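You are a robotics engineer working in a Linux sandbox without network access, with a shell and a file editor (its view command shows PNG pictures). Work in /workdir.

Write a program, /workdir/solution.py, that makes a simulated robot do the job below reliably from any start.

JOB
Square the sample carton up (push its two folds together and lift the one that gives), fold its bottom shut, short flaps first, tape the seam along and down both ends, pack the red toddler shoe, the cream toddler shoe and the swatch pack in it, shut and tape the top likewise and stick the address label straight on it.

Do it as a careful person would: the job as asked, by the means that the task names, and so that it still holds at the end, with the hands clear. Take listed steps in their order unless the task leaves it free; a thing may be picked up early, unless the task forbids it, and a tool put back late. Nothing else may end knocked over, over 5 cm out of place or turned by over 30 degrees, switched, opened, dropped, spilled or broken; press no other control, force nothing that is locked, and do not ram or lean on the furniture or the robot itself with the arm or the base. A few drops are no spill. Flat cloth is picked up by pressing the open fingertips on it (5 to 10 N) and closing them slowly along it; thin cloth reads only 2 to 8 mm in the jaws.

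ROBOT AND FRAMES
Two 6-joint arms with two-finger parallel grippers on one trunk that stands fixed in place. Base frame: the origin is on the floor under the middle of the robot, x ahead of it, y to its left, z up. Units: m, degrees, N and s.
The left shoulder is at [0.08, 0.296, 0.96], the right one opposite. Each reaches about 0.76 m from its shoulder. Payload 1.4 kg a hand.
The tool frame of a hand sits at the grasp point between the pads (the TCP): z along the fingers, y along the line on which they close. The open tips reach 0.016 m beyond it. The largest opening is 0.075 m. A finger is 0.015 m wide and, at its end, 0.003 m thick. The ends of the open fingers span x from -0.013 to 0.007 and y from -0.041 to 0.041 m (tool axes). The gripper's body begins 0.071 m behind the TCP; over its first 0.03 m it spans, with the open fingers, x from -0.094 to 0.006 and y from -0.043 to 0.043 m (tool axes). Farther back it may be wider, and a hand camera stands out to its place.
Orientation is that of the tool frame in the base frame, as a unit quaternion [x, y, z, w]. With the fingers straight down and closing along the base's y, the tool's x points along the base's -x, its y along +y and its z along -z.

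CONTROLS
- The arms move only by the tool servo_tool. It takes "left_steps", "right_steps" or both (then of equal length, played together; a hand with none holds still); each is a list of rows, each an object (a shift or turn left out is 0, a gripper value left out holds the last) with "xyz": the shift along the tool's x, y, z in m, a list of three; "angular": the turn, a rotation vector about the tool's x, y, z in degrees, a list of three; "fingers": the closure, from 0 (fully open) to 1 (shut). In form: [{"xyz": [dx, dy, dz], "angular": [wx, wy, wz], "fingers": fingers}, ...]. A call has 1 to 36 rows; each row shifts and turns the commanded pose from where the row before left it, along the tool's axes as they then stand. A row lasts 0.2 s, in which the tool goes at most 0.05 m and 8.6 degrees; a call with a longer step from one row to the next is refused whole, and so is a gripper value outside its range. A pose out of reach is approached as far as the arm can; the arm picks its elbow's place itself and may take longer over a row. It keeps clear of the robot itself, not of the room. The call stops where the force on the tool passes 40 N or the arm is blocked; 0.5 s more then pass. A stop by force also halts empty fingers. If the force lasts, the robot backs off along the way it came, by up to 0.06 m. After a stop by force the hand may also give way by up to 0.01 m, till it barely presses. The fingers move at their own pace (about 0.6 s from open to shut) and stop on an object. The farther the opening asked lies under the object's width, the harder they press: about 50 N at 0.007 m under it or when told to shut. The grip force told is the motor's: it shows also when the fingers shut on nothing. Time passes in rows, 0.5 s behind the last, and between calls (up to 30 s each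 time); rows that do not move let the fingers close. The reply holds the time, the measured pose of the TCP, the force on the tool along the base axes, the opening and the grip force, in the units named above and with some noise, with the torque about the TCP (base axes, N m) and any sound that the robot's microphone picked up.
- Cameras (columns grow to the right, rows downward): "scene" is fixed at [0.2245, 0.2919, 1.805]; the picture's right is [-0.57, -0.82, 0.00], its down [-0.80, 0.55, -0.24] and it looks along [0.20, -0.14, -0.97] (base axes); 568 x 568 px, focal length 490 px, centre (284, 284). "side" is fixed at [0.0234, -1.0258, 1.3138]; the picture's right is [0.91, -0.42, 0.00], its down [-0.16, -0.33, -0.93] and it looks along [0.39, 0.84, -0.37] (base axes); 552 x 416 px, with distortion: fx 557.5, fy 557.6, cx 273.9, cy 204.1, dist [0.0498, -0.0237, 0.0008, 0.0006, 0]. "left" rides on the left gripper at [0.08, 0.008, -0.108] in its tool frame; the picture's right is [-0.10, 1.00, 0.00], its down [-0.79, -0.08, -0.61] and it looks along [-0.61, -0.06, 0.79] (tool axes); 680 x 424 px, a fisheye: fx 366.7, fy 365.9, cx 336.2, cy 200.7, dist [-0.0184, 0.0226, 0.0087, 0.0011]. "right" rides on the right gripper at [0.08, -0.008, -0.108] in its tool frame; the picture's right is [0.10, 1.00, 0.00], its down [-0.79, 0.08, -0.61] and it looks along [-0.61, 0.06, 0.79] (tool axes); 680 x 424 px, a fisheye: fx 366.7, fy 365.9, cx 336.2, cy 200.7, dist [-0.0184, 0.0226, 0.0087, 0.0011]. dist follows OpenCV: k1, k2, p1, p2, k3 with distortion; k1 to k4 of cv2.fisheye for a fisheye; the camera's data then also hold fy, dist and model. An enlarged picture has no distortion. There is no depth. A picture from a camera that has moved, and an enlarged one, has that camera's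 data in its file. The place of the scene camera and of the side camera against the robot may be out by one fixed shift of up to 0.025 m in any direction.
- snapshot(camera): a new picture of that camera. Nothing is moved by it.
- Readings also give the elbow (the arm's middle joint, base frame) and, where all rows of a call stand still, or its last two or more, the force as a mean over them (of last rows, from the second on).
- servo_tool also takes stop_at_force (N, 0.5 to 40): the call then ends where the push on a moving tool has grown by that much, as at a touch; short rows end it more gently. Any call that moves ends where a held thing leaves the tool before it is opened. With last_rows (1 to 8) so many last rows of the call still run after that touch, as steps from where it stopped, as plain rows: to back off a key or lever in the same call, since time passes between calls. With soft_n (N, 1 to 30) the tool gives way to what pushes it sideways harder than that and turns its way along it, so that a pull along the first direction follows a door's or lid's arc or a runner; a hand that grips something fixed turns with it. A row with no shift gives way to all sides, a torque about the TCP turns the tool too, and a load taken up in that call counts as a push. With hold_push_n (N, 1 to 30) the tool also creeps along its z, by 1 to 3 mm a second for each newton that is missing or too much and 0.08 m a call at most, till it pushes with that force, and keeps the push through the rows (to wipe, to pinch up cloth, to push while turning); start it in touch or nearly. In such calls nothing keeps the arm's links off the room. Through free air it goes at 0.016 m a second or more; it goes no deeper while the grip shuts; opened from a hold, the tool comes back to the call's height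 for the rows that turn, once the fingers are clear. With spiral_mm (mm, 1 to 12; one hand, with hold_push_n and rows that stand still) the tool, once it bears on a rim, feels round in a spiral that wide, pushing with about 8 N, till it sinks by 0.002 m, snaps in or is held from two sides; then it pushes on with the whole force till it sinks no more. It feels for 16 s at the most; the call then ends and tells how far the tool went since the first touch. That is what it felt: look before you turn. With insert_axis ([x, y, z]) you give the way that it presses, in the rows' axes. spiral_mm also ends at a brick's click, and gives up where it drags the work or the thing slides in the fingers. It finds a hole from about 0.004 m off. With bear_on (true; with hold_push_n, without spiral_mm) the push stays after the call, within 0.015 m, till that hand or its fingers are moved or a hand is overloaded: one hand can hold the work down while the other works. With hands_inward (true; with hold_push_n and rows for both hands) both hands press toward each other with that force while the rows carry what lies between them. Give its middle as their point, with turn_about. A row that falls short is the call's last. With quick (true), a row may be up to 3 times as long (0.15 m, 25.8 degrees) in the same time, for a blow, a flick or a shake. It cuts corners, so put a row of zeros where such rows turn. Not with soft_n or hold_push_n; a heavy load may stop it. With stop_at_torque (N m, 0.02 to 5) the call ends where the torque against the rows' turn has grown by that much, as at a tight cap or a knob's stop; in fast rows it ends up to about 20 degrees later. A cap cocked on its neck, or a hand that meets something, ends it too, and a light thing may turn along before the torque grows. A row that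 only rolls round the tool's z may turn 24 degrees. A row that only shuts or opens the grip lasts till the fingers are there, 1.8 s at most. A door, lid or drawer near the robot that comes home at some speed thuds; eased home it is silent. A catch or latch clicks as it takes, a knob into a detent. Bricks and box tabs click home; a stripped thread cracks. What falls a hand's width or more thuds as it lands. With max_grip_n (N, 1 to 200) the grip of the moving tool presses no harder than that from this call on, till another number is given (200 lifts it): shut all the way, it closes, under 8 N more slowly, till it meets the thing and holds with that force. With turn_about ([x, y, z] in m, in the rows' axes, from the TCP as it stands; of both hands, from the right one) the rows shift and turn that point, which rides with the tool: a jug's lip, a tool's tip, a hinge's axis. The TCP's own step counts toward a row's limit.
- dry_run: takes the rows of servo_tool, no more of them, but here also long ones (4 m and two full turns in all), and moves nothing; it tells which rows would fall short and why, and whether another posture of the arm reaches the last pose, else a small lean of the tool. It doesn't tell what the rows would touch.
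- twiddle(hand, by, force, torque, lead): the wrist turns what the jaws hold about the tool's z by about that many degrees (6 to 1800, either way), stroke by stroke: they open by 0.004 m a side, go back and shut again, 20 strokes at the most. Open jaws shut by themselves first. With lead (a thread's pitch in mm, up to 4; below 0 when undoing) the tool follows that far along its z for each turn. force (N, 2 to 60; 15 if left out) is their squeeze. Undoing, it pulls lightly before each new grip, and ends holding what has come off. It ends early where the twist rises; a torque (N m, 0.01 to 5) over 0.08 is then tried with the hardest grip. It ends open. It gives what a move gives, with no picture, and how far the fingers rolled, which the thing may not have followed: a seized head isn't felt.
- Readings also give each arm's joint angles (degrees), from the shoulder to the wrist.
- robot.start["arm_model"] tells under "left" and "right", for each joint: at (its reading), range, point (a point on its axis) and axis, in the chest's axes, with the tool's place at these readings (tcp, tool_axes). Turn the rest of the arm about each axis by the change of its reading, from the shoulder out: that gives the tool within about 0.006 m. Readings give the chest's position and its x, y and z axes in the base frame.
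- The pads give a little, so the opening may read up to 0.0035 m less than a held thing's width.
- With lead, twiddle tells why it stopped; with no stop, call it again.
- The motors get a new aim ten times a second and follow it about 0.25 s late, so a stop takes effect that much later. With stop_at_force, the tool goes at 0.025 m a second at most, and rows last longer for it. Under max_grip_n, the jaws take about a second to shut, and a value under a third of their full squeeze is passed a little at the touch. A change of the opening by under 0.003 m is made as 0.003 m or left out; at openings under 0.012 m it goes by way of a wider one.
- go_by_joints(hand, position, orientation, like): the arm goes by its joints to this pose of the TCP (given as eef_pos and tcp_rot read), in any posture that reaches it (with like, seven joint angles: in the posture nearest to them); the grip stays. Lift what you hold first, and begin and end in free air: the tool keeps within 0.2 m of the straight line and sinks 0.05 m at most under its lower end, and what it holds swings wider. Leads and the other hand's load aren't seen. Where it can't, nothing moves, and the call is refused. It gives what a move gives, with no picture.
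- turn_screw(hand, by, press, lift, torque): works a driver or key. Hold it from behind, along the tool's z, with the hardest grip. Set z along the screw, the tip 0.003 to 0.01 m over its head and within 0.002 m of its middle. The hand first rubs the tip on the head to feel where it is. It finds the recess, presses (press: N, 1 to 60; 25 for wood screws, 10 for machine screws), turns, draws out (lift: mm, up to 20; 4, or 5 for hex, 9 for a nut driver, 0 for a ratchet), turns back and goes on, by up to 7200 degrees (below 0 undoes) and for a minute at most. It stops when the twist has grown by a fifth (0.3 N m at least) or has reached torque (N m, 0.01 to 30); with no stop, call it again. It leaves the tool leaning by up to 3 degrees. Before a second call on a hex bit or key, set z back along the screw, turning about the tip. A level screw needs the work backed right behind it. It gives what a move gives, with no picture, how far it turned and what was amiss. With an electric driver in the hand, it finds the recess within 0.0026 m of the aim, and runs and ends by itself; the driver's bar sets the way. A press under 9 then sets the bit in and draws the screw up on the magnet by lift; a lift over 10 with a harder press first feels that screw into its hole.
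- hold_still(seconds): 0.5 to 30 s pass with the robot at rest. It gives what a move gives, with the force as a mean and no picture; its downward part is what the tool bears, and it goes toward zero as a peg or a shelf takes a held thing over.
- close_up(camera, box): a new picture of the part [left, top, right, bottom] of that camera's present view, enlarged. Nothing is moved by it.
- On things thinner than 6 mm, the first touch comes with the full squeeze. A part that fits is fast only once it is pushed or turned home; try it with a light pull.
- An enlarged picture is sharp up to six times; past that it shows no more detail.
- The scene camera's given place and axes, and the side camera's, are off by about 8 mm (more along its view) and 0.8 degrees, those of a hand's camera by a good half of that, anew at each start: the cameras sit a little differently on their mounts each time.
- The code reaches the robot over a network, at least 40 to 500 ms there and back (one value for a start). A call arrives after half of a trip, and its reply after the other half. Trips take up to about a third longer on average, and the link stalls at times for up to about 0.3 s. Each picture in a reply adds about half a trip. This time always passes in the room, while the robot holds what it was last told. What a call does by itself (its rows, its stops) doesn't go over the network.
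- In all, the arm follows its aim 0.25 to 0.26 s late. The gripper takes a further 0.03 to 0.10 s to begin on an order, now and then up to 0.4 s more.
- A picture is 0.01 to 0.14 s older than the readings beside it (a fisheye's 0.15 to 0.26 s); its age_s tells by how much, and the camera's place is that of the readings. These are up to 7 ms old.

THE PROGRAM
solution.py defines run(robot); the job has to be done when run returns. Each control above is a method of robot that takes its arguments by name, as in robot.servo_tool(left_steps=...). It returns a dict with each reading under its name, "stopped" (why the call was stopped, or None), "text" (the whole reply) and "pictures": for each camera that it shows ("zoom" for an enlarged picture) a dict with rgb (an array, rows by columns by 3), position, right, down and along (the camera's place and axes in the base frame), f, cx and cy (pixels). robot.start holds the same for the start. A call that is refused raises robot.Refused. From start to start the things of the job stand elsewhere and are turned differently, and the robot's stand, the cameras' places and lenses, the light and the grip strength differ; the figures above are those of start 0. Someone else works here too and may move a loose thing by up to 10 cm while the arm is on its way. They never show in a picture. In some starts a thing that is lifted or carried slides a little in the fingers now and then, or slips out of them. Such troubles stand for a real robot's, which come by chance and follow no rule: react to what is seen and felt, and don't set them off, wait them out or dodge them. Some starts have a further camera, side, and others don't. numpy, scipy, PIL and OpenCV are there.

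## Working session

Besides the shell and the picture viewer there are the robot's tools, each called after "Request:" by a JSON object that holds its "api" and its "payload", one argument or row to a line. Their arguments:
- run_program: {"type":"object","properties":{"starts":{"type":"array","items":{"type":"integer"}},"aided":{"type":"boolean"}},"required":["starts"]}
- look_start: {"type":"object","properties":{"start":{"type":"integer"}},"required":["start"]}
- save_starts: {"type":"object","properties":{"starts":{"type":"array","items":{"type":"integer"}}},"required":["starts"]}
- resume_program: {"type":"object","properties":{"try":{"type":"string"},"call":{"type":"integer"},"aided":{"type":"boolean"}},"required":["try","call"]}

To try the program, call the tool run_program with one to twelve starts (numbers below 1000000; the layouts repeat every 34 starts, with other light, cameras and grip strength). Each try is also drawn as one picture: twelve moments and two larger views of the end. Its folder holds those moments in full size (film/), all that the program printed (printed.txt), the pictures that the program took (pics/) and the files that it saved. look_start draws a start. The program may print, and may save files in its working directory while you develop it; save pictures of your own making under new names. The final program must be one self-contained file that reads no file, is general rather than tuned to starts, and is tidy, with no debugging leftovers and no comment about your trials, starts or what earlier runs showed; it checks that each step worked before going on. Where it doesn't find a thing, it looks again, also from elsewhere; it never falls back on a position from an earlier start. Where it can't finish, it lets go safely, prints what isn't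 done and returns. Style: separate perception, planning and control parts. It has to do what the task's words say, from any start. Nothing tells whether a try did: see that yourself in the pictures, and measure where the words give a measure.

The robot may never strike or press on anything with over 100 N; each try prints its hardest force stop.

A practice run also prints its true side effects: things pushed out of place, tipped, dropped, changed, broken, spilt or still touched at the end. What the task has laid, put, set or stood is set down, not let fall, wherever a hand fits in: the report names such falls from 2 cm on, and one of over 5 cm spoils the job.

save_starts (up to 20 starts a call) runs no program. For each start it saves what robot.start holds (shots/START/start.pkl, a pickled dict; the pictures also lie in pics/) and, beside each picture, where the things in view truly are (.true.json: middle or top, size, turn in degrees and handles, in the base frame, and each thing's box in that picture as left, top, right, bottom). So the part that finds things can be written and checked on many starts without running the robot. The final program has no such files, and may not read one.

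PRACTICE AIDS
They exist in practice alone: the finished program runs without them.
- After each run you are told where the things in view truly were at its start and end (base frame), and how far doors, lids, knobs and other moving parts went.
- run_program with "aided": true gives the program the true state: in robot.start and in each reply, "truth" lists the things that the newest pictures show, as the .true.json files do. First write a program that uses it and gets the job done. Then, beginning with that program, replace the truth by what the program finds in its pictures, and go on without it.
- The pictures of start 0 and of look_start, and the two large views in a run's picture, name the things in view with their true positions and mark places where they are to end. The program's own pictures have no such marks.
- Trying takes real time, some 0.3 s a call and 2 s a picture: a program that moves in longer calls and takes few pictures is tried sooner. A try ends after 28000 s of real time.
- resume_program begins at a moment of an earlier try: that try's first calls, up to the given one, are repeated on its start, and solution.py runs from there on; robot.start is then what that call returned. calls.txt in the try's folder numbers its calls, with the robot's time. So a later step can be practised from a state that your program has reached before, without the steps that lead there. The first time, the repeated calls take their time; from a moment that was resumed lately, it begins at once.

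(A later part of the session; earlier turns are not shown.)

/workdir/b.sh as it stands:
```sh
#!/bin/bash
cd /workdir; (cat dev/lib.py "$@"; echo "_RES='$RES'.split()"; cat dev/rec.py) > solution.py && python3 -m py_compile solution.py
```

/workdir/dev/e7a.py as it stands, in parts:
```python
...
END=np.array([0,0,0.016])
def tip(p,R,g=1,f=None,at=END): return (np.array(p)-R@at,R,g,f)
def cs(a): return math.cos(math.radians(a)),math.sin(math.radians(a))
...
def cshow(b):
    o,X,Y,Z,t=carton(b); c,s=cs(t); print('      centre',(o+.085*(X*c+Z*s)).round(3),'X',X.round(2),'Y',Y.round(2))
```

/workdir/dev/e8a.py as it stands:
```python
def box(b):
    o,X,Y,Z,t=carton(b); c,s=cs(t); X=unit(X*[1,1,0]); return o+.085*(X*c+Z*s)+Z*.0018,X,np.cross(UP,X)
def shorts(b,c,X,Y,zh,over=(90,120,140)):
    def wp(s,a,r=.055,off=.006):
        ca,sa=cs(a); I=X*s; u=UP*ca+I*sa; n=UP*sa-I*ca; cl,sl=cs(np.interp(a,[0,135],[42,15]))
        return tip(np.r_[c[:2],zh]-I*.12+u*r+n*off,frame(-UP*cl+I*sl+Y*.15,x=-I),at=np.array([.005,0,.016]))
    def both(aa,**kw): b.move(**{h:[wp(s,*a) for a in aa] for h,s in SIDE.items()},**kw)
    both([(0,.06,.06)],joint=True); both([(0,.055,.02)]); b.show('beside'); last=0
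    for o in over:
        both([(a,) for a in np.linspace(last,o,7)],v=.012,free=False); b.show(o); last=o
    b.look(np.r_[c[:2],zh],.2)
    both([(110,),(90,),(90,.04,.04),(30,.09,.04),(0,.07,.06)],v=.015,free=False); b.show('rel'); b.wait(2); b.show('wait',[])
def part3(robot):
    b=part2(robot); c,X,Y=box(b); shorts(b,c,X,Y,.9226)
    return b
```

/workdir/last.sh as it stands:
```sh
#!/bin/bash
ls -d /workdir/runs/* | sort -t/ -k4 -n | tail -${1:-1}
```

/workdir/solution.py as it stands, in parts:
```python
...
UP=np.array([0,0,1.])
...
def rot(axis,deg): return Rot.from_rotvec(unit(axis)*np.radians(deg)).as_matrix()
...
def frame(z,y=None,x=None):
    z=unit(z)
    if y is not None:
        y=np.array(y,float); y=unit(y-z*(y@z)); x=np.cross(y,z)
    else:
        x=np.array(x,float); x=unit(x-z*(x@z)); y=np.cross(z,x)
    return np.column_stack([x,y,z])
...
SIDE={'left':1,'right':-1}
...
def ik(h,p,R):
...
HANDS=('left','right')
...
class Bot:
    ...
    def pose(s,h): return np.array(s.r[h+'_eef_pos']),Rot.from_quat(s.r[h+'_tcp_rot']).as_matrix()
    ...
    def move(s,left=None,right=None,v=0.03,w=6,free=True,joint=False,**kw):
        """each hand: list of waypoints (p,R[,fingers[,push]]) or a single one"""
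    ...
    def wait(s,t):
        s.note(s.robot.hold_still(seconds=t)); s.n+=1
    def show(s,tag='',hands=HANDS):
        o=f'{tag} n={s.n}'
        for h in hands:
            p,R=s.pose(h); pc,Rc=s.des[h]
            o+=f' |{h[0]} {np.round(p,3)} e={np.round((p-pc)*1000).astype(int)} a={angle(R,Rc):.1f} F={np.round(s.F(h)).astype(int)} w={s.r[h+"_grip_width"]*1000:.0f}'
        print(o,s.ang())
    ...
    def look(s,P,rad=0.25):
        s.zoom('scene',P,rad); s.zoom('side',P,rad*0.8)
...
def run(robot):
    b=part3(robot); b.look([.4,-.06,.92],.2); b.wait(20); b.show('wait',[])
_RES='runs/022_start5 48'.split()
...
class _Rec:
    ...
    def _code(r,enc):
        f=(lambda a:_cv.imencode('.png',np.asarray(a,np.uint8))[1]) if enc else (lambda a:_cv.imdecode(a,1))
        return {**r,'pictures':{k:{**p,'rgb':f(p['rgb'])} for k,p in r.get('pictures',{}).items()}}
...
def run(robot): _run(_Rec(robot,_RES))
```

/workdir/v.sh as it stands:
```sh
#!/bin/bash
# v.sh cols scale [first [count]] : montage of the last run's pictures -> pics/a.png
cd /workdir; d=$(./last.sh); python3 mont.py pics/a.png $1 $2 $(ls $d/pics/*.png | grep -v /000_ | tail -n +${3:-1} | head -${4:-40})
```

```bash
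cd /workdir; python3 mont.py pics/a.png 3 0.8 runs/023_start5/film/11_125s.png runs/023_start5/pics/079_zoom.png runs/023_start5/pics/080_zoom.png; cat mont.py; cat an/s4.py; cat an/s1.py
```

```text
import sys
from PIL import Image, ImageDraw
def mont(files,out,cols=3,scale=1.0,label=True):
    ims=[Image.open(f).convert('RGB') for f in files]
    W=max(i.size[0] for i in ims);H=max(i.size[1] for i in ims)
    rows=(len(ims)+cols-1)//cols
    o=Image.new('RGB',(W*cols,H*rows))
    d=ImageDraw.Draw(o)
    for k,i in enumerate(ims):
        o.paste(i,((k%cols)*W,(k//cols)*H))
        if label: d.text(((k%cols)*W+4,(k//cols)*H+4),files[k].split('/')[-1],fill=(255,255,0))
    if scale!=1: o=o.resize((int(o.size[0]*scale),int(o.size[1]*scale)),Image.LANCZOS)
    o.save(out)
if __name__=='__main__':
    mont(sys.argv[4:],sys.argv[1],int(sys.argv[2]),float(sys.argv[3]))
import sys; sys.path.insert(0,'an')
from s1 import *
TH=np.arange(-100,61,5)
def iv(ok):
    out=[];i=0
    while i<len(ok):
        if ok[i]:
            j=i
            while j+1<len(ok) and ok[j+1]: j+=1
            out.append(f'{TH[i]}:{TH[j]}'); i=j
        i+=1
    return ','.join(out) or '-'
def table(s,pg,Rg,c,psi):
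    d=rz(psi)@[1,0,0]; Gs=np.array([gun_rot(d,t) for t in TH]); R=Gs@Rg; c=np.array(c)
    pts=np.array([c-d*.134-UP*.05,c-d*.134+UP*.012,c+UP*.012,c+d*.134+UP*.012,c+d*.134-UP*.06])
    q,m=fik(s,pts[:,None]+(Gs@pg)[None],np.broadcast_to(R,(5,)+R.shape))
    return ' | '.join(iv(x>2) for x in m)
if __name__=='__main__':
  for z in (.93,.849):
    print('z',z)
    for tau in (20,45):
        for c,psi in (((.42,-.05),90),((.42,-.05),120),((.42,-.05),150),((.42,.0),-10),((.40,.0),-25),((.40,.0),-45)):
            print('nat',tau,c,psi,table(1,*gun_grasp(tau,-.055),c+(z,),psi))
import sys; sys.path.insert(0,'dev')
from lib import *
import itertools
def fik(s,P,R):
    w=P-R@TIP-np.array([0.06,0.3*s,0.96]); head=np.arctan2(w[...,1],w[...,0]); c,sn=np.cos(head),np.sin(head)
    def un(v): return np.stack([c*v[...,0]+sn*v[...,1],-sn*v[...,0]+c*v[...,1],v[...,2]+0*c],-1)
    z=un(R[...,:,2]); x=un(R[...,:,0])
    side=np.arcsin(np.clip(-z[...,1],-1,1)); pitch=np.arctan2(z[...,0],z[...,2]); pitch=np.where(pitch<-np.pi/4,pitch+2*np.pi,pitch)
    x0=np.stack([np.cos(pitch),0*pitch,-np.sin(pitch)],-1); y0=np.cross(z,x0); roll=np.arctan2((x*y0).sum(-1),(x*x0).sum(-1))
    r=np.hypot(w[...,0],w[...,1])-.02-L3*np.sin(pitch); v=w[...,2]-L3*np.cos(pitch); cc=(r*r+v*v-L1*L1-L2*L2)/(2*L1*L2)
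    b=np.arccos(np.clip(cc,-1,1)); q2=np.degrees(np.arctan2(r,v)-np.arctan2(L2*np.sin(b),L1+L2*np.cos(b))); q3=np.degrees(b)+A2
    q=np.stack([-s*np.degrees(head),q2,q3,np.degrees(pitch)-q2-q3,90-s*np.degrees(side),-s*np.degrees(roll)],-1)
    m=np.minimum(q-LIM[:,0],LIM[:,1]-q); m[...,2]=np.minimum(m[...,2],q[...,2]-A2-10)
    return q,m.min(-1)
if __name__=='__main__':
  TH=np.arange(-90,61,5)
  for ztop in (0.93,0.849):
   for tau in (0,20,40):
    t=np.radians(tau); Rg=np.column_stack([[-np.cos(t),0,-np.sin(t)],[0,1,0],[np.sin(t),0,-np.cos(t)]]); pg=np.array([-0.21+tau*.0008,0.0325,0])
    res=[]
    for psi in range(0,360,10):
        d=rz(psi)@[1,0,0]; Gs=[]
        for th in np.radians(TH):
            u=-UP*np.cos(th)+d*np.sin(th); v=-d*np.cos(th)-UP*np.sin(th); Gs.append(np.column_stack([u,v,np.cross(u,v)]))
        Gs=np.array(Gs); R=Gs@Rg; off=Gs@pg
        for cx in np.arange(0.34,0.58,0.04):
          for cy in np.arange(-0.2,0.21,0.04):
            c=np.array([cx,cy,ztop]); pts=np.array([c-d*.134-UP*.05,c-d*.134+UP*.012,c+UP*.012,c+d*.134+UP*.012,c+d*.134-UP*.06])
            q,m=fik(1,pts[:,None]+off[None],np.broadcast_to(R,(5,)+R.shape))
            sc=min(m[0,TH>=10].max(),m[1,TH>=5].max(),m[2,TH<=30].max(),m[3,TH<=-50].max(),m[4,TH<=-55].max(),m[4,TH==-30].max())
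            res.append((sc,psi,cx,cy))
    res.sort(reverse=True); print(ztop,tau,len([r for r in res if r[0]>3]),[tuple(np.round(r,2)) for r in res[:1]])
    for cx in np.arange(0.34,0.58,0.04):
        print('  %.2f'%cx,' '.join('%3d@%3d'%max((r[0],r[1]) for r in res if abs(r[2]-cx)<.001 and abs(r[3]-cy)<.001) for cy in np.arange(-0.2,0.21,0.04)))
```

View /workdir/pics/a.png

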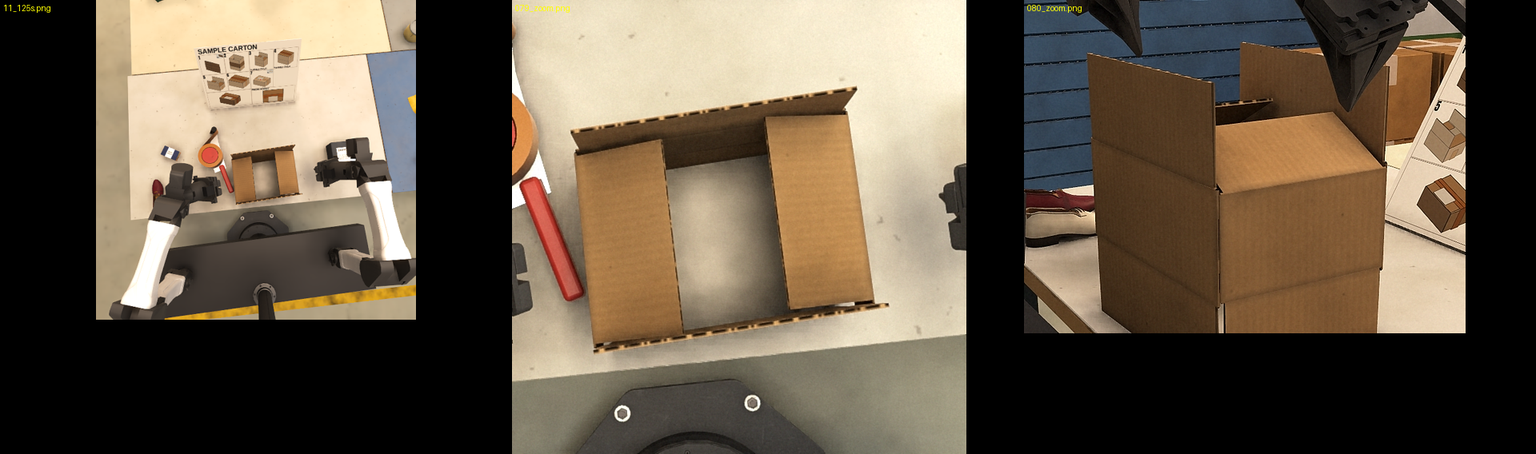

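```bash
cd /workdir; ls pics | head -50; ls runs; ls runs/013_start5/pics runs/014_start5/pics | grep png | tr '\n' ' '; ls dev; cat dev/e6*.py | tail -40
```

```text
a.png
b.png
m_scene.png
003_start4
004_start4
005_start5
006_start5
007_start12
007_start5
007_start8
008_start5
009_start5
010_start5
011_start5
012_start5
013_start5
014_start5
015_start5
016_start5
017_start5
018_start39
018_start5
018_start73
019_start5
020_start5
021_start5
022_start5
023_start5
000_left.png 000_right.png 000_scene.png 000_side.png 011_left.png 012_zoom.png 013_zoom.png 019_zoom.png 020_zoom.png 022_zoom.png 023_zoom.png 027_zoom.png 028_zoom.png 029_left.png 032_zoom.png 033_zoom.png 021_zoom.png 026_zoom.png 030_zoom.png 035_zoom.png 039_zoom.png 044_zoom.png 047_zoom.png 053_zoom.png e1.py
e2.py
e3.py
e4.py
e5.py
e6.py
e6a.py
e7.py
e7a.py
e8.py
e8a.py
lib.py
rec.py
def run(robot):
    b=part1(robot); d=b.d; pg,Rg=b.pg,b.Rg
    p0=np.array([0.46,0.0,0.766])
    b.load['left']=(5.4,Rg.T@(np.array([0.02,0,0])-ROLLER-pg))
    def gp(s,z,th,*a):
        G=gun_rot(d,th); return (p0+d*s+UP*z+G@pg,G@Rg,1)+a
    for th,f in ((0,15),(30,10),(45,10),(-15,10)):
        b.move(left=gp(0,.03,th,UP*0),v=.015); gshow(b,f'near {th}')
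        b.move(left=gp(0,0,th,-UP*f),v=.005,free=False); b.wait(1); gshow(b,'press'); b.zoom('side',p0+UP*.01,.05)
        b.move(left=gp(.04,0,th,-UP*f),v=.005,free=False); gshow(b,'roll')
        b.move(left=gp(.05,0.02,th,-UP*0),v=.005,free=False); gshow(b,'span'); b.zoom('side',p0+UP*.01+d*.02,.05)
def gshow(b,tag):
    p,R=b.pose('left'); G=R@b.Rg.T; o=p-G@b.pg
    s=''
    if 'red tape gun' in b.fresh:
        t=b.T['red tape gun']; c=o-G@ROLLER; hd=c+G@[-0.0935,-0.0175,0]
        s=f"dc={np.round((np.array(t['centre'])-c)*1000)} dh={np.round((np.array(t['handles'][0])-hd)*1000)} tilt {t['tilt']} vs {np.degrees(np.arccos(G[2,2])):.0f} yaw {t['yaw']}"
    b.show(tag,['left']); print('      roller',o.round(3),s,'tq',np.round(b.r['left_wrist_torque'],2),[n for n in b.fresh if 'tape' in n and 'gun' not in n])
def part1(robot):
    b=Bot(robot); t=b.T['red tape gun']; G=rz(t['yaw']); o=np.array(t['centre'])+G@ROLLER
    b.pg,b.Rg=pg,Rg=gun_grasp(20,-0.058); p=o+G@pg; R=G@Rg
    Rr=rot([0,1,0],-10)@DOWN
    b.move(left=(p+UP*.1,R,0.4),right=([.48,-.25,.85],Rr,1)); b.move(left=(p+UP*.04,R,0.4),right=([.48,-.25,.78],Rr,1),v=.02)
    b.move(right=([.48,-.25,.765],Rr,1,-UP*8),v=.005,free=False)
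    b.move(left=(p,R,0.4),v=.01); b.show('at')
    b.grip('left',1); b.wait(.5); gshow(b,'grip')
    b.move(left=(p+UP*.06,R),v=.01,free=False); gshow(b,'lift'); b.wait(1); gshow(b,'lift')
    b.snap('left'); b.look(o,0.2)
    b.move(left=(p+UP*.2,R),v=.02); gshow(b,'high')
    b.d=d=rz(-13)@[1,0,0]; b.p0=p0=np.array([0.385,0.04,0.752+.012])
    b.at['left']=-Rg.T@pg
    def gp(s,z,th,*a):
        G=gun_rot(d,th); return (p0+d*s+UP*z+G@pg,G@Rg,1)+a
    b.gp=gp
    b.move(left=gp(0,.09,10),joint=True); gshow(b,'over')
    b.move(left=gp(0,.02,0),v=.015); gshow(b,'near'); b.look(p0+UP*.05,.12)
    return b
```

```bash
cd /workdir; python3 mont.py pics/a.png 3 0.8 runs/013_start5/pics/012_zoom.png runs/013_start5/pics/020_zoom.png runs/013_start5/pics/011_left.png runs/014_start5/pics/021_zoom.png runs/014_start5/pics/039_zoom.png runs/014_start5/pics/053_zoom.png
```

```text
(no output)
```

View /workdir/pics/a.png

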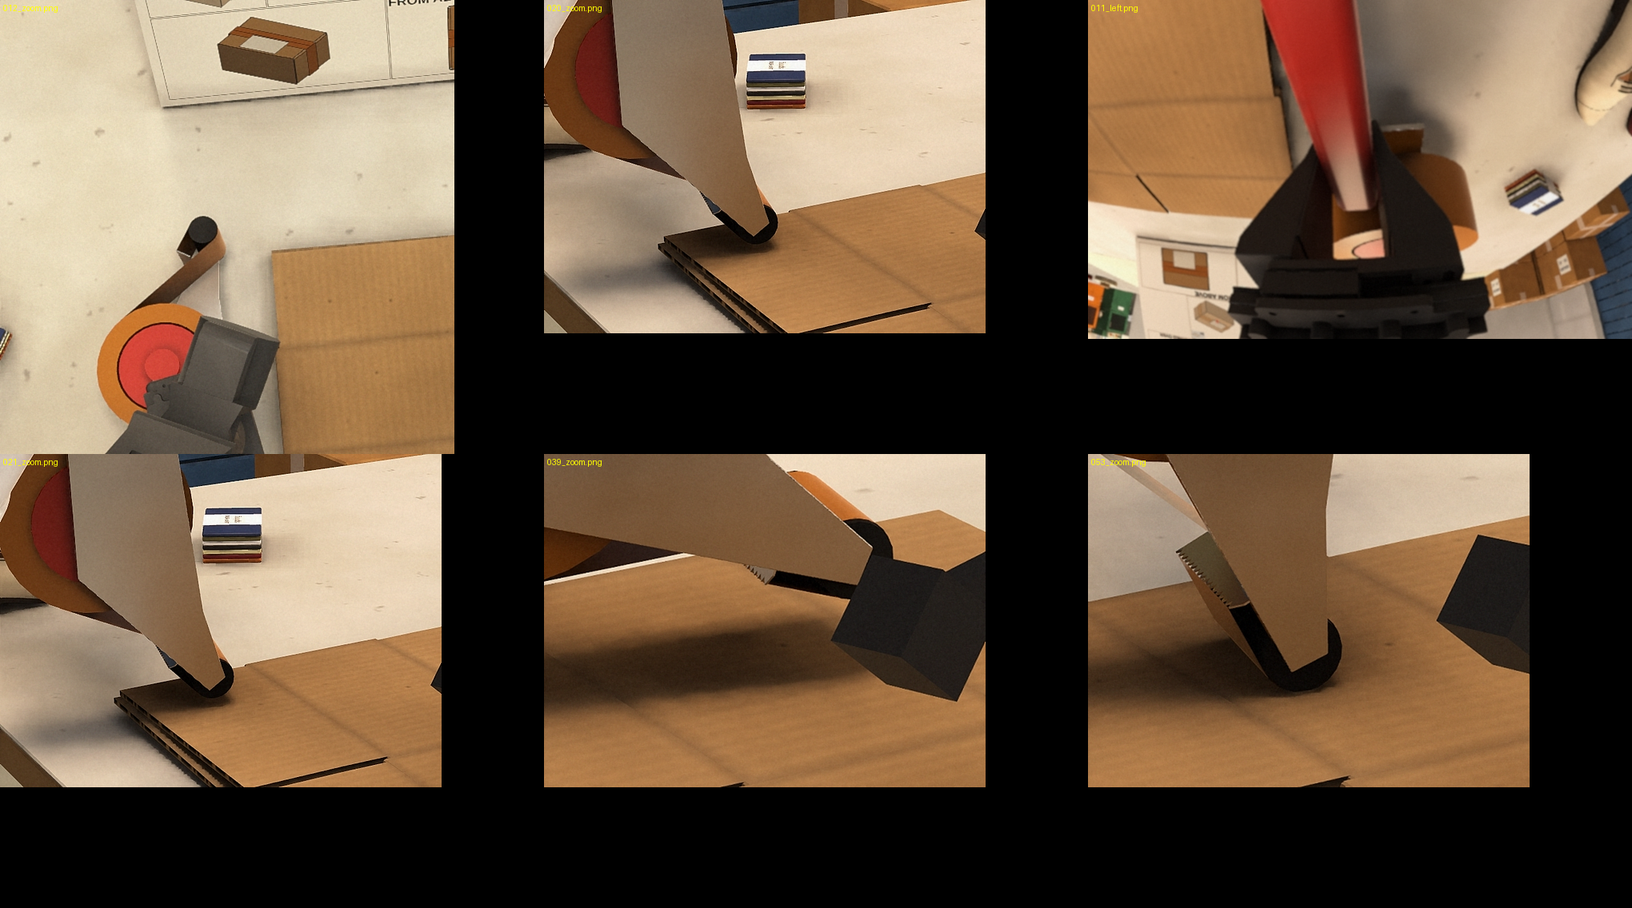

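```bash
cd /workdir; cat > dev/e9a.py <<'E'
def tipat(b,h): return b.pose(h)[0]+b.pose(h)[1]@b.at[h]
def shorts2(b,c,X,Y,zh):
    at=np.array([.005,0,.016]); b.at['left']=b.at['right']=at
    def wp(s,a,f=0,r=.055,off=.004):
        ca,sa=cs(a); I=X*s; u=UP*ca+I*sa; n=UP*sa-I*ca; cl,sl=cs(np.interp(a,[0,135],[42,15]))
        return tip(np.r_[c[:2],zh]-I*.12+u*r+n*off,frame(-UP*cl+I*sl+Y*.15,x=-I),1,-n*f,at=at)
    def both(aa,**kw): b.move(**{h:[wp(s,*a) for a in aa] for h,s in SIDE.items()},**kw)
    both([(50,0,.055,.02)]); both([(60,0),(90,2.5),(120,4.5),(140,5)],v=.012,free=False); b.show(140)
    b.wait(15); b.show('held')
    both([(110,2),(90,0),(90,0,.04,.04),(30,0,.09,.04),(0,0,.07,.06)],v=.015,free=False); b.show('rel'); b.wait(2); b.show('wait',[])
def longs(b,c,X,Y,zh):
    b.at['left']=b.at['right']=END
    def wp(s,a,f=0,r=.062,off=.006):
        ca,sa=cs(a); I=Y*s; u=UP*ca+I*sa; n=UP*sa-I*ca; cl,sl=cs(42)
        R=rot(X,np.interp(a,[0,90],[30,25] if s>0 else [15,5]))@frame(-UP*cl+X*s*sl,x=-X*s)
        return tip(np.r_[c[:2],zh]-I*.085+u*r+n*off-X*s*.01,R,1,-n*f)
    def both(aa,**kw): b.move(**{h:[wp(s,*a) for a in aa] for h,s in SIDE.items()},**kw)
    b.move(**{h:(b.des[h][0]+UP*.04,None) for h in HANDS})
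    both([(0,0,.105,.025)]); both([(0,0,.062,.025)],v=.015); b.show('beside'); b.look(np.r_[c[:2],zh],.2)
    for aa in ([(0,0),(15,1),(30,2)],[(45,3),(60,3.5)],[(75,4),(90,4.5)],[(95,7)]):
        both(aa,v=.01,free=False); b.show(aa[-1])
    b.look(np.r_[c[:2],zh],.2)
    both([(75,2),(50,0),(30,0),(20,0)],v=.012,free=False); b.show('rel')
    both([(45,0),(60,1.5),(75,3),(90,4.5),(95,7)],v=.012,free=False); b.wait(25); b.show('held')
    both([(75,2),(50,0),(30,0),(20,0)],v=.012,free=False); b.show('rel'); b.look(np.r_[c[:2],zh],.2)
def part4(robot):
    b=part3(robot); c,X,Y=box(b); shorts2(b,c,X,Y,.9226); c,X,Y=box(b); longs(b,c,X,Y,.926); cshow(b)
    return b
E
echo 'def run(robot): part4(robot)' > dev/x.py
cat > an/fake.py <<'E'
"""dry check of solution.py: replays the log, then answers with ideal readings"""
import sys,os,numpy as np,pickle,importlib.util
os.makedirs('/tmp/fake',exist_ok=True); os.chdir('/tmp/fake')
sp=importlib.util.spec_from_file_location('sol','/workdir/solution.py'); m=importlib.util.module_from_spec(sp); sp.loader.exec_module(m)
from scipy.spatial.transform import Rotation as Rot
log=[]
with open('/workdir/'+m._RES[0]+'/log.pkl','rb') as f:
    for i in range(int(m._RES[1])+1): log.append(pickle.load(f))
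class Fake:
    class Refused(Exception): pass
    def __init__(s):
        s.r=dict([e[2] for e in log if 'time' in e[2]][-1]); s.r['text']=''; s.r['stopped']=None; s.r['pictures']={}; s.start=s.r
        s.pics=m._Rec._code(log[0][2],False)['pictures']
    def servo_tool(s,**kw):
        for h in ('left','right'):
            p=np.array(s.r[h+'_eef_pos']); R=Rot.from_quat(s.r[h+'_tcp_rot'])
            for row in kw.get(h+'_steps',[]): p=p+R.apply(row.get('xyz',[0,0,0])); R=R*Rot.from_rotvec(np.radians(row.get('angular',[0,0,0])))
            q=m.ik(h,p,R.as_matrix()); s.r[h+'_eef_pos']=p; s.r[h+'_tcp_rot']=R.as_quat()
            if q is not None: s.r[h+'_joint angles']=np.insert(q,2,0)
        s.r['time']+=.7+.2*len(kw.get('left_steps') or kw['right_steps']); return dict(s.r)
    def hold_still(s,seconds): s.r['time']+=seconds; return dict(s.r)
    def snapshot(s,camera): return {'pictures':{camera:s.pics[camera]}}
    def close_up(s,camera,box): return {'pictures':{'zoom':s.pics[camera]}}
r=Fake(); t0=r.r['time']
try: m.run(r)
finally: sys.stdout=m._out; print('sim time',r.r['time']-t0)
E
RES="runs/023_start5 57" ./b.sh dev/e7a.py dev/e8a.py dev/e9a.py dev/x.py; python3 an/fake.py 2>&1 | grep -E '!|Error|line|sim'
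```

```text
   ! 58 ['']
   ! 59 ['']
   ! 61 ['']
   ! 63 ['']
   ! 64 ['']
   ! 65 ['']
   ! 68 ['']
   ! 69 ['']
   ! 70 ['']
   ! 71 ['']
   ! 74 ['']
   ! 75 ['']
   ! 77 ['']
sim time 73.5
  File "/workdir/an/fake.py", line 25, in <module>
  File "/workdir/solution.py", line 357, in run
  File "/workdir/solution.py", line 330, in run
  File "/workdir/solution.py", line 328, in part4
  File "/workdir/solution.py", line 286, in cshow
  File "/workdir/solution.py", line 212, in carton
  File "/workdir/solution.py", line 212, in <genexpr>
  File "/workdir/solution.py", line 210, in fit
  File "scipy/spatial/transform/_rotation.pyx", line 3510, in scipy.spatial.transform._rotation.Rotation.align_vectors
ValueError: Expected input `a` to have shape (3,) or (N, 3), got (0,)
```

```bash
cd /workdir; sed -i "s/s.r\['text'\]=''/s.r['text']='time'/; s/return {'pictures':{camera:s.pics\[camera\]}}/return {'pictures':{camera:s.pics[camera]},'truth':s.r.get('truth',[])}/; s/return {'pictures':{'zoom':s.pics\[camera\]}}/return {'pictures':{'zoom':s.pics[camera]},'truth':s.r.get('truth',[])}/" an/fake.py;  python3 an/fake.py 2>&1 | grep -E '!|Error|line|sim'
```

```text
sim time 73.5
```

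Request:
{"api": "resume_program", "payload": {
  "try": "runs/023_start5",
  "call": 57,
  "aided": true
}}

```text
start 5: the program ran to its end; ended at 181 s after 22 calls; force stops 0; side effects: none; picture: runs/024_start5/film.png
truly, at the start (base frame, m): sample carton middle [0.483, -0.041, 0.742], turned -91.0 degrees; toddler shoe middle [0.395, 0.424, 0.762], turned 2.0 degrees; sample carton inside top [0.439, -0.04, 0.828], turned -91.0 degrees; toddler shoe middle [0.384, 0.321, 0.763], turned 11.0 degrees; swatch pack middle [0.578, 0.352, 0.752], turned 60.0 degrees; address label middle [0.439, -0.43, 0.815], turned -91.0 degrees; label feeder middle [0.465, -0.43, 0.777], turned -91.0 degrees; red tape gun middle [0.502, 0.148, 0.769], turned 9.0 degrees; sample carton left bottom flap middle [0.394, -0.003, 0.749], turned to 0.0 degrees (shut 90.0, open 0.0); sample carton right bottom flap middle [0.388, -0.243, 0.745], turned to -0.0 degrees (shut 90.0, open 0.0); sample carton back bottom flap middle [0.385, -0.208, 0.752], turned to 0.0 degrees (shut 90.0, open 0.0); sample carton front bottom flap middle [0.389, -0.038, 0.742], turned to 0.0 degrees (shut 90.0, open 0.0); sample carton left wall middle [0.484, -0.006, 0.749], turned to 2.0 degrees (shut 90.0, open 0.0); sample carton right wall middle [0.478, -0.246, 0.745], turned to 2.0 degrees (shut 90.0, open 0.0); sample carton back wall middle [0.479, -0.211, 0.752], turned to 178.0 degrees (shut 90.0, open 0.0); sample carton left top flap middle [0.574, -0.008, 0.749], turned to 0.0 degrees (shut 90.0, open 0.0)
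truly, at the end (base frame, m): sample carton middle [0.371, -0.052, 0.876], turned -96.0 degrees; toddler shoe middle [0.395, 0.424, 0.762], turned 2.0 degrees; sample carton inside top [0.458, -0.062, 0.921], turned -96.0 degrees; toddler shoe middle [0.384, 0.321, 0.763], turned 11.0 degrees; swatch pack middle [0.578, 0.352, 0.752], turned 60.0 degrees; address label middle [0.439, -0.43, 0.815], turned -91.0 degrees; sample carton front bottom flap middle [0.372, -0.052, 0.97], turned to 0.7 degrees (shut 90.0, open 0.0); sample carton back bottom flap middle [0.512, -0.074, 0.956], turned to 47.0 degrees (shut 90.0, open 0.0); sample carton right bottom flap middle [0.451, -0.143, 0.924], turned to 88.8 degrees (shut 90.0, open 0.0); sample carton left bottom flap middle [0.464, 0.014, 0.923], turned to 90.4 degrees (shut 90.0, open 0.0); sample carton back wall middle [0.543, -0.077, 0.876], turned to 92.3 degrees (shut 90.0, open 0.0); sample carton right wall middle [0.444, -0.186, 0.876], turned to 87.7 degrees (shut 90.0, open 0.0); sample carton left wall middle [0.471, 0.056, 0.876], turned to 87.7 degrees (shut 90.0, open 0.0); sample carton front top flap middle [0.371, -0.052, 0.783], turned to -0.9 degrees (shut 90.0, open 0.0); sample carton back top flap middle [0.539, -0.077, 0.783], turned to 5.7 degrees (shut 90.0, open 0.0); sample carton right top flap middle [0.444, -0.186, 0.786], turned to -0.0 degrees (shut 90.0, open 0.0)
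truly, parts that move: sample carton left bottom flap turns from 90 (shut) to 0 (open) degrees: 0 at the start, 0 to 148.5 on the way, 90.4 at the end; sample carton right bottom flap turns from 90 (shut) to 0 (open) degrees: -0 at the start, -0 to 141.1 on the way, 88.8 at the end; sample carton back bottom flap turns from 90 (shut) to 0 (open) degrees: 0 at the start, -0.6 to 90.3 on the way, 47 at the end; sample carton front bottom flap turns from 90 (shut) to 0 (open) degrees: 0 at the start, -0.4 to 12.5 on the way, 0.7 at the end; sample carton left wall turns from 90 (shut) to 0 (open) degrees: 2 at the start, 2 to 91.6 on the way, 87.7 at the end; sample carton right wall turns from 90 (shut) to 0 (open) degrees: 2 at the start, 2 to 91.6 on the way, 87.7 at the end; sample carton back wall turns from 90 (shut) to 0 (open) degrees: 178 at the start, 88.4 to 178 on the way, 92.3 at the end; sample carton left top flap turns from 90 (shut) to 0 (open) degrees: 0 at the start, 0 to 0.5 on the way, 0.5 at the end
==== live from call 57
wait n=57 W88 B[63 64 -0 -1] T[0 0 ? ?]
140 n=59 |l [0.398 0.034 0.895] e=[-1 11 -5] a=1.9 F=[ 0 -2  3] w=0 |r [ 0.402 -0.148  0.896] e=[-1 -9 -3] a=1.8 F=[-1  3  4] w=0 W88 B[146 140 -0 -1] T[0 0 1 ?]
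held n=60 |l [0.397 0.035 0.892] e=[-1 13 -7] a=2.5 F=[-1 -1  2] w=0 |r [ 0.403 -0.15   0.896] e=[ -1 -11  -3] a=2.2 F=[0 3 2] w=0 W88 B[148 141 -0 -1] T[0 0 1 ?]
rel n=61 |l [0.396 0.128 1.008] e=[1 0 0] a=0.3 F=[4 0 2] w=0 |r [ 0.404 -0.248  1.009] e=[-2 -3  1] a=0.6 F=[0 0 0] w=0 W88 B[92 89 -0 -1] T[0 0 ? ?]
wait n=62 W88 B[92 89 -0 -1] T[0 0 ? ?]
beside n=65 |l [ 0.289 -0.04   0.998] e=[2 1 0] a=0.7 F=[-1  0  2] w=0 |r [ 0.513 -0.078  0.997] e=[ 2 -2 -3] a=0.9 F=[3 2 1] w=0 W88 B[92 89 -0 0] T[? 0 1 1]
(30, 2) n=68 |l [ 0.328 -0.043  0.993] e=[-10  -3   0] a=2.4 F=[-7  3  1] w=0 |r [ 0.478 -0.082  0.999] e=[18 -5  4] a=4.1 F=[ 8 -1  3] w=0 W92 B[91 86 12 17] T[0 ? -0 1]
(60, 3.5) n=69 |l [ 0.336 -0.048  0.97 ] e=[-27  -9  -3] a=6.3 F=[-9  2  5] w=0 |r [ 0.466 -0.083  0.986] e=[30 -4 12] a=7.4 F=[ 8 -1  5] w=0 W92 B[91 86 12 34] T[0 ? -3 6]
(90, 4.5) n=70 |l [ 0.344 -0.046  0.946] e=[-31  -7   3] a=6.4 F=[-8  2 14] w=0 |r [ 0.461 -0.082  0.956] e=[35 -4 12] a=9.1 F=[ 3 -1  6] w=0 W91 B[91 88 2 69] T[? 0 -9 15]
(95, 7) n=71 |l [ 0.353 -0.048  0.945] e=[-22  -9   7] a=5.5 F=[-8  3 19] w=0 |r [ 0.447 -0.083  0.937] e=[21 -5 -2] a=5.0 F=[3 0 5] w=0 W89 B[91 90 2 90] T[? 0 -11 18]
rel n=74 |l [ 0.329 -0.04   0.997] e=[1 0 0] a=0.4 F=[ 1 -2  0] w=0 |r [ 0.47  -0.08   0.999] e=[ 0 -3  1] a=0.8 F=[-3 -1 -2] w=0 W88 B[90 90 2 47] T[? 0 -1 6]
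held n=76 |l [ 0.348 -0.014  0.892] e=[-27  24 -46] a=10.5 F=[0 0 1] w=0 |r [ 0.416 -0.089  0.917] e=[-10 -10 -22] a=4.9 F=[ 0 -1  2] w=0 W88 B[90 96 1 47] T[0 0 -1 ?]
rel n=77 |l [ 0.328 -0.04   0.996] e=[ 0  0 -1] a=0.7 F=[ 3 -2  0] w=0 |r [ 0.471 -0.08   1.002] e=[ 0 -2  4] a=0.7 F=[-4 -1 -2] w=0 W88 B[90 89 1 47] T[? 0 -1 6]
      centre [ 0.456 -0.065  0.876] X [-0.11 -0.99  0.  ] Y [-0. -0. -1.]
```

```bash
cd /workdir; ./v.sh 3 0.7
```

```text
(no output)
```

View /workdir/pics/a.png

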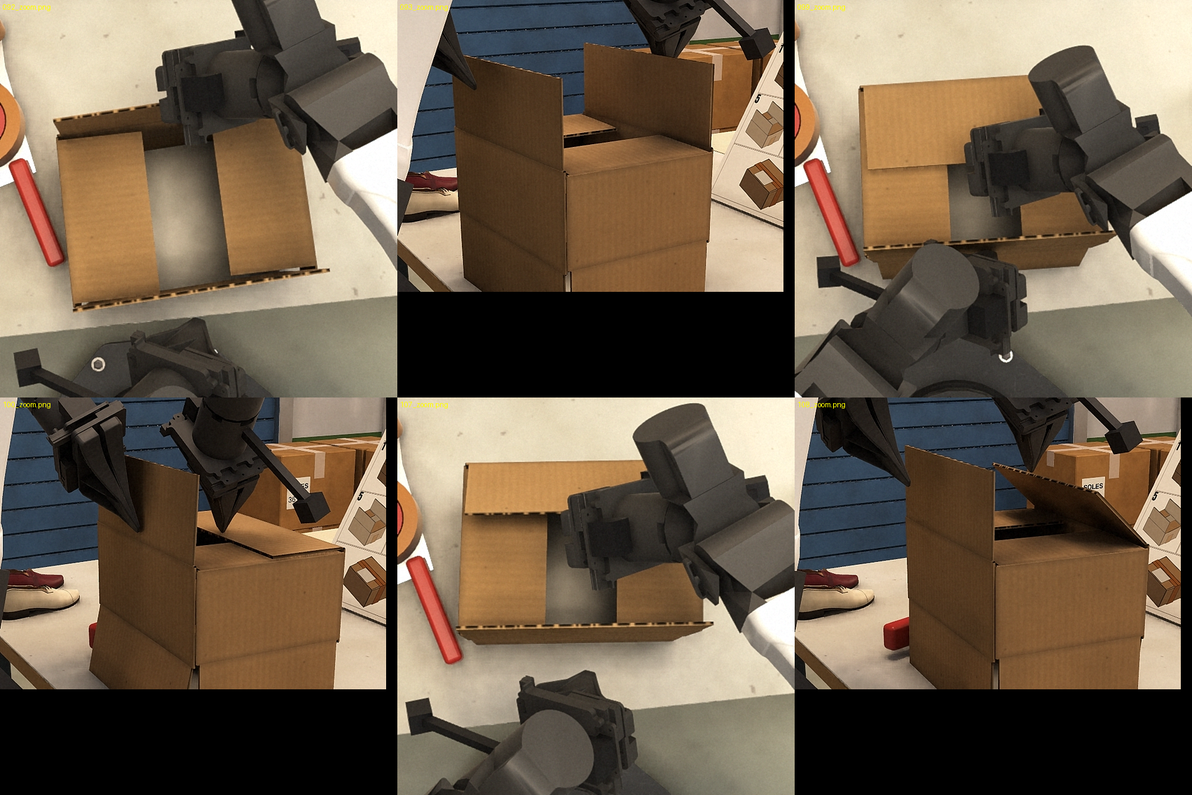

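```bash
cd /workdir; python3 - <<'E'
s=open('dev/e9a.py').read()
s=s.replace("both([(60,0),(90,2.5),(120,4.5),(140,5)],v=.012,free=False); b.show(140)\n    b.wait(15); b.show('held')\n    both([(110,2),","both([(60,0),(90,2.5),(120,4),(140,4.5),(160,4.5)],v=.012,free=False); b.show(140)\n    b.wait(15); b.show('held')\n    both([(135,3),(110,1),")
s=s.replace("[0,135],[42,15]","[0,135,160],[42,15,8]")
open('dev/e9a.py','w').write(s)
E
RES="runs/023_start5 57" ./b.sh dev/e7a.py dev/e8a.py dev/e9a.py dev/x.py; python3 an/fake.py 2>&1 | grep -E '!|Error|line|sim'
```

```text
sim time 74.30000000000001
```

Request:
{"api": "resume_program", "payload": {
  "try": "runs/023_start5",
  "call": 57,
  "aided": true
}}

```text
start 5: the program ran to its end; ended at 182 s after 22 calls; force stops 0; side effects: none; picture: runs/025_start5/film.png
truly, at the start (base frame, m): sample carton middle [0.483, -0.041, 0.742], turned -91.0 degrees; toddler shoe middle [0.395, 0.424, 0.762], turned 2.0 degrees; sample carton inside top [0.439, -0.04, 0.828], turned -91.0 degrees; toddler shoe middle [0.384, 0.321, 0.763], turned 11.0 degrees; swatch pack middle [0.578, 0.352, 0.752], turned 60.0 degrees; address label middle [0.439, -0.43, 0.815], turned -91.0 degrees; label feeder middle [0.465, -0.43, 0.777], turned -91.0 degrees; red tape gun middle [0.502, 0.148, 0.769], turned 9.0 degrees; sample carton left bottom flap middle [0.394, -0.003, 0.749], turned to 0.0 degrees (shut 90.0, open 0.0); sample carton right bottom flap middle [0.388, -0.243, 0.745], turned to -0.0 degrees (shut 90.0, open 0.0); sample carton back bottom flap middle [0.385, -0.208, 0.752], turned to 0.0 degrees (shut 90.0, open 0.0); sample carton front bottom flap middle [0.389, -0.038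, 0.742], turned to 0.0 degrees (shut 90.0, open 0.0); sample carton left wall middle [0.484, -0.006, 0.749], turned to 2.0 degrees (shut 90.0, open 0.0); sample carton right wall middle [0.478, -0.246, 0.745], turned to 2.0 degrees (shut 90.0, open 0.0); sample carton back wall middle [0.479, -0.211, 0.752], turned to 178.0 degrees (shut 90.0, open 0.0); sample carton left top flap middle [0.574, -0.008, 0.749], turned to 0.0 degrees (shut 90.0, open 0.0)
truly, at the end (base frame, m): sample carton middle [0.369, -0.05, 0.876], turned -100.0 degrees; toddler shoe middle [0.395, 0.424, 0.762], turned 2.0 degrees; sample carton inside top [0.454, -0.065, 0.921], turned -100.0 degrees; toddler shoe middle [0.384, 0.321, 0.763], turned 11.0 degrees; swatch pack middle [0.578, 0.352, 0.752], turned 60.0 degrees; address label middle [0.439, -0.43, 0.815], turned -91.0 degrees; sample carton front bottom flap middle [0.375, -0.051, 0.97], turned to 8.2 degrees (shut 90.0, open 0.0); sample carton back bottom flap middle [0.508, -0.081, 0.956], turned to 47.1 degrees (shut 90.0, open 0.0); sample carton right bottom flap middle [0.442, -0.146, 0.918], turned to 97.3 degrees (shut 90.0, open 0.0); sample carton left bottom flap middle [0.466, 0.01, 0.915], turned to 100.5 degrees (shut 90.0, open 0.0); sample carton back wall middle [0.539, -0.086, 0.876], turned to 92.2 degrees (shut 90.0, open 0.0); sample carton right wall middle [0.433, -0.188, 0.876], turned to 87.8 degrees (shut 90.0, open 0.0); sample carton left wall middle [0.475, 0.052, 0.876], turned to 87.8 degrees (shut 90.0, open 0.0); sample carton front top flap middle [0.369, -0.05, 0.783], turned to 0.1 degrees (shut 90.0, open 0.0); sample carton back top flap middle [0.535, -0.086, 0.783], turned to 5.2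 degrees (shut 90.0, open 0.0); sample carton right top flap middle [0.432, -0.188, 0.786], turned to -0.0 degrees (shut 90.0, open 0.0)
truly, parts that move: sample carton left bottom flap turns from 90 (shut) to 0 (open) degrees: 0 at the start, 0 to 164.8 on the way, 100.5 at the end; sample carton right bottom flap turns from 90 (shut) to 0 (open) degrees: -0 at the start, -0 to 159.3 on the way, 97.3 at the end; sample carton back bottom flap turns from 90 (shut) to 0 (open) degrees: 0 at the start, -0.6 to 90.5 on the way, 47.1 at the end; sample carton front bottom flap turns from 90 (shut) to 0 (open) degrees: 0 at the start, -0.4 to 30.1 on the way, 8.2 at the end; sample carton left wall turns from 90 (shut) to 0 (open) degrees: 2 at the start, 2 to 92.2 on the way, 87.8 at the end; sample carton right wall turns from 90 (shut) to 0 (open) degrees: 2 at the start, 2 to 92.2 on the way, 87.8 at the end; sample carton back wall turns from 90 (shut) to 0 (open) degrees: 178 at the start, 87.8 to 178 on the way, 92.2 at the end; sample carton left top flap turns from 90 (shut) to 0 (open) degrees: 0 at the start, 0 to 0 on the way, -0 at the end
==== live from call 57
wait n=57 W88 B[63 64 -0 -1] T[0 0 ? ?]
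140 n=59 |l [0.396 0.045 0.888] e=[-2  9  0] a=1.8 F=[-3  0  0] w=0 |r [ 0.4   -0.161  0.889] e=[-3 -7  0] a=1.7 F=[0 2 3] w=0 W88 B[161 156 -0 -1] T[0 0 1 ?]
held n=60 |l [0.395 0.048 0.888] e=[-3 12 -1] a=2.6 F=[-2  1  1] w=0 |r [ 0.399 -0.163  0.889] e=[ -4 -10   0] a=2.4 F=[0 3 1] w=0 W88 B[165 159 -0 -1] T[0 0 1 ?]
rel n=61 |l [0.398 0.128 1.009] e=[3 0 1] a=0.3 F=[4 0 2] w=0 |r [ 0.403 -0.247  1.007] e=[-3 -2 -1] a=0.6 F=[-1  0  0] w=0 W88 B[101 97 -0 -1] T[0 0 ? ?]
wait n=62 W88 B[101 97 -0 -1] T[0 0 ? ?]
beside n=65 |l [ 0.286 -0.041  0.998] e=[-1  0  0] a=0.1 F=[1 2 1] w=0 |r [ 0.513 -0.078  0.997] e=[ 2 -2 -3] a=0.5 F=[4 2 2] w=0 W88 B[101 97 -0 0] T[? 0 1 1]
(30, 2) n=68 |l [ 0.331 -0.044  0.996] e=[-7 -4  3] a=2.2 F=[-9  4  2] w=0 |r [ 0.478 -0.081  1.   ] e=[18 -3  5] a=4.1 F=[8 1 2] w=0 W92 B[101 97 13 17] T[? 0 0 1]
(60, 3.5) n=69 |l [ 0.347 -0.048  0.979] e=[-16  -9   6] a=3.6 F=[-9  4  6] w=0 |r [ 0.463 -0.08   0.989] e=[27 -2 15] a=7.3 F=[ 8 -1  5] w=0 W92 B[101 97 30 32] T[0 ? -2 4]
(90, 4.5) n=70 |l [ 0.346 -0.048  0.938] e=[-29  -9  -5] a=7.2 F=[-6  0  8] w=0 |r [ 0.447 -0.079  0.952] e=[21 -1  8] a=5.4 F=[ 2 -1  5] w=0 W92 B[101 97 12 79] T[? 0 -4 16]
(95, 7) n=71 |l [ 0.349 -0.048  0.936] e=[-26  -9  -2] a=6.7 F=[-6  3 14] w=0 |r [ 0.44  -0.081  0.937] e=[15 -3 -1] a=3.5 F=[2 0 6] w=0 W92 B[101 97 12 90] T[? 0 -5 18]
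rel n=74 |l [ 0.33  -0.04   0.998] e=[2 0 1] a=0.4 F=[ 2 -2  1] w=0 |r [ 0.47 -0.08  1.  ] e=[-1 -3  2] a=0.5 F=[-4 -1 -2] w=0 W88 B[101 97 12 47] T[? 0 -1 6]
held n=76 |l [ 0.35  -0.016  0.893] e=[-25  23 -44] a=10.1 F=[ 0 -1  0] w=0 |r [ 0.414 -0.09   0.916] e=[-12 -11 -23] a=5.4 F=[0 0 2] w=0 W88 B[100 97 8 47] T[? 0 0 5]
rel n=77 |l [ 0.329 -0.041  0.998] e=[ 1 -1  1] a=0.2 F=[ 3 -2  1] w=0 |r [ 0.471 -0.08   1.002] e=[ 0 -3  4] a=0.8 F=[-4 -1 -1] w=0 W88 B[100 97 8 47] T[? 0 0 5]
      centre [ 0.452 -0.068  0.876] X [-0.17 -0.99  0.  ] Y [-0. -0. -1.]
```

```bash
cd /workdir; python3 - <<'E'
s=open('dev/e9a.py').read()
s=s.replace("([(0,0),(15,1),(30,2)],[(45,3),(60,3.5)],[(75,4),(90,4.5)],[(95,7)])","([(0,0),(3,3),(8,5.5),(15,8)],[(30,8.5)],[(45,8)],[(60,7)],[(75,6)],[(90,6)])")
s=s.replace("r=.062,off=.006","r=.065,off=.006").replace("both([(45,0),(60,1.5),(75,3),(90,4.5),(95,7)]","both([(45,0),(60,2),(75,4),(90,6)]")
open('dev/e9a.py','w').write(s)
E
RES="runs/025_start5 62" ./b.sh dev/e7a.py dev/e8a.py dev/e9a.py dev/x.py; python3 an/fake.py 2>&1 | grep -E '!|Error|line|sim'
```

```text
sim time 48.599999999999966
```

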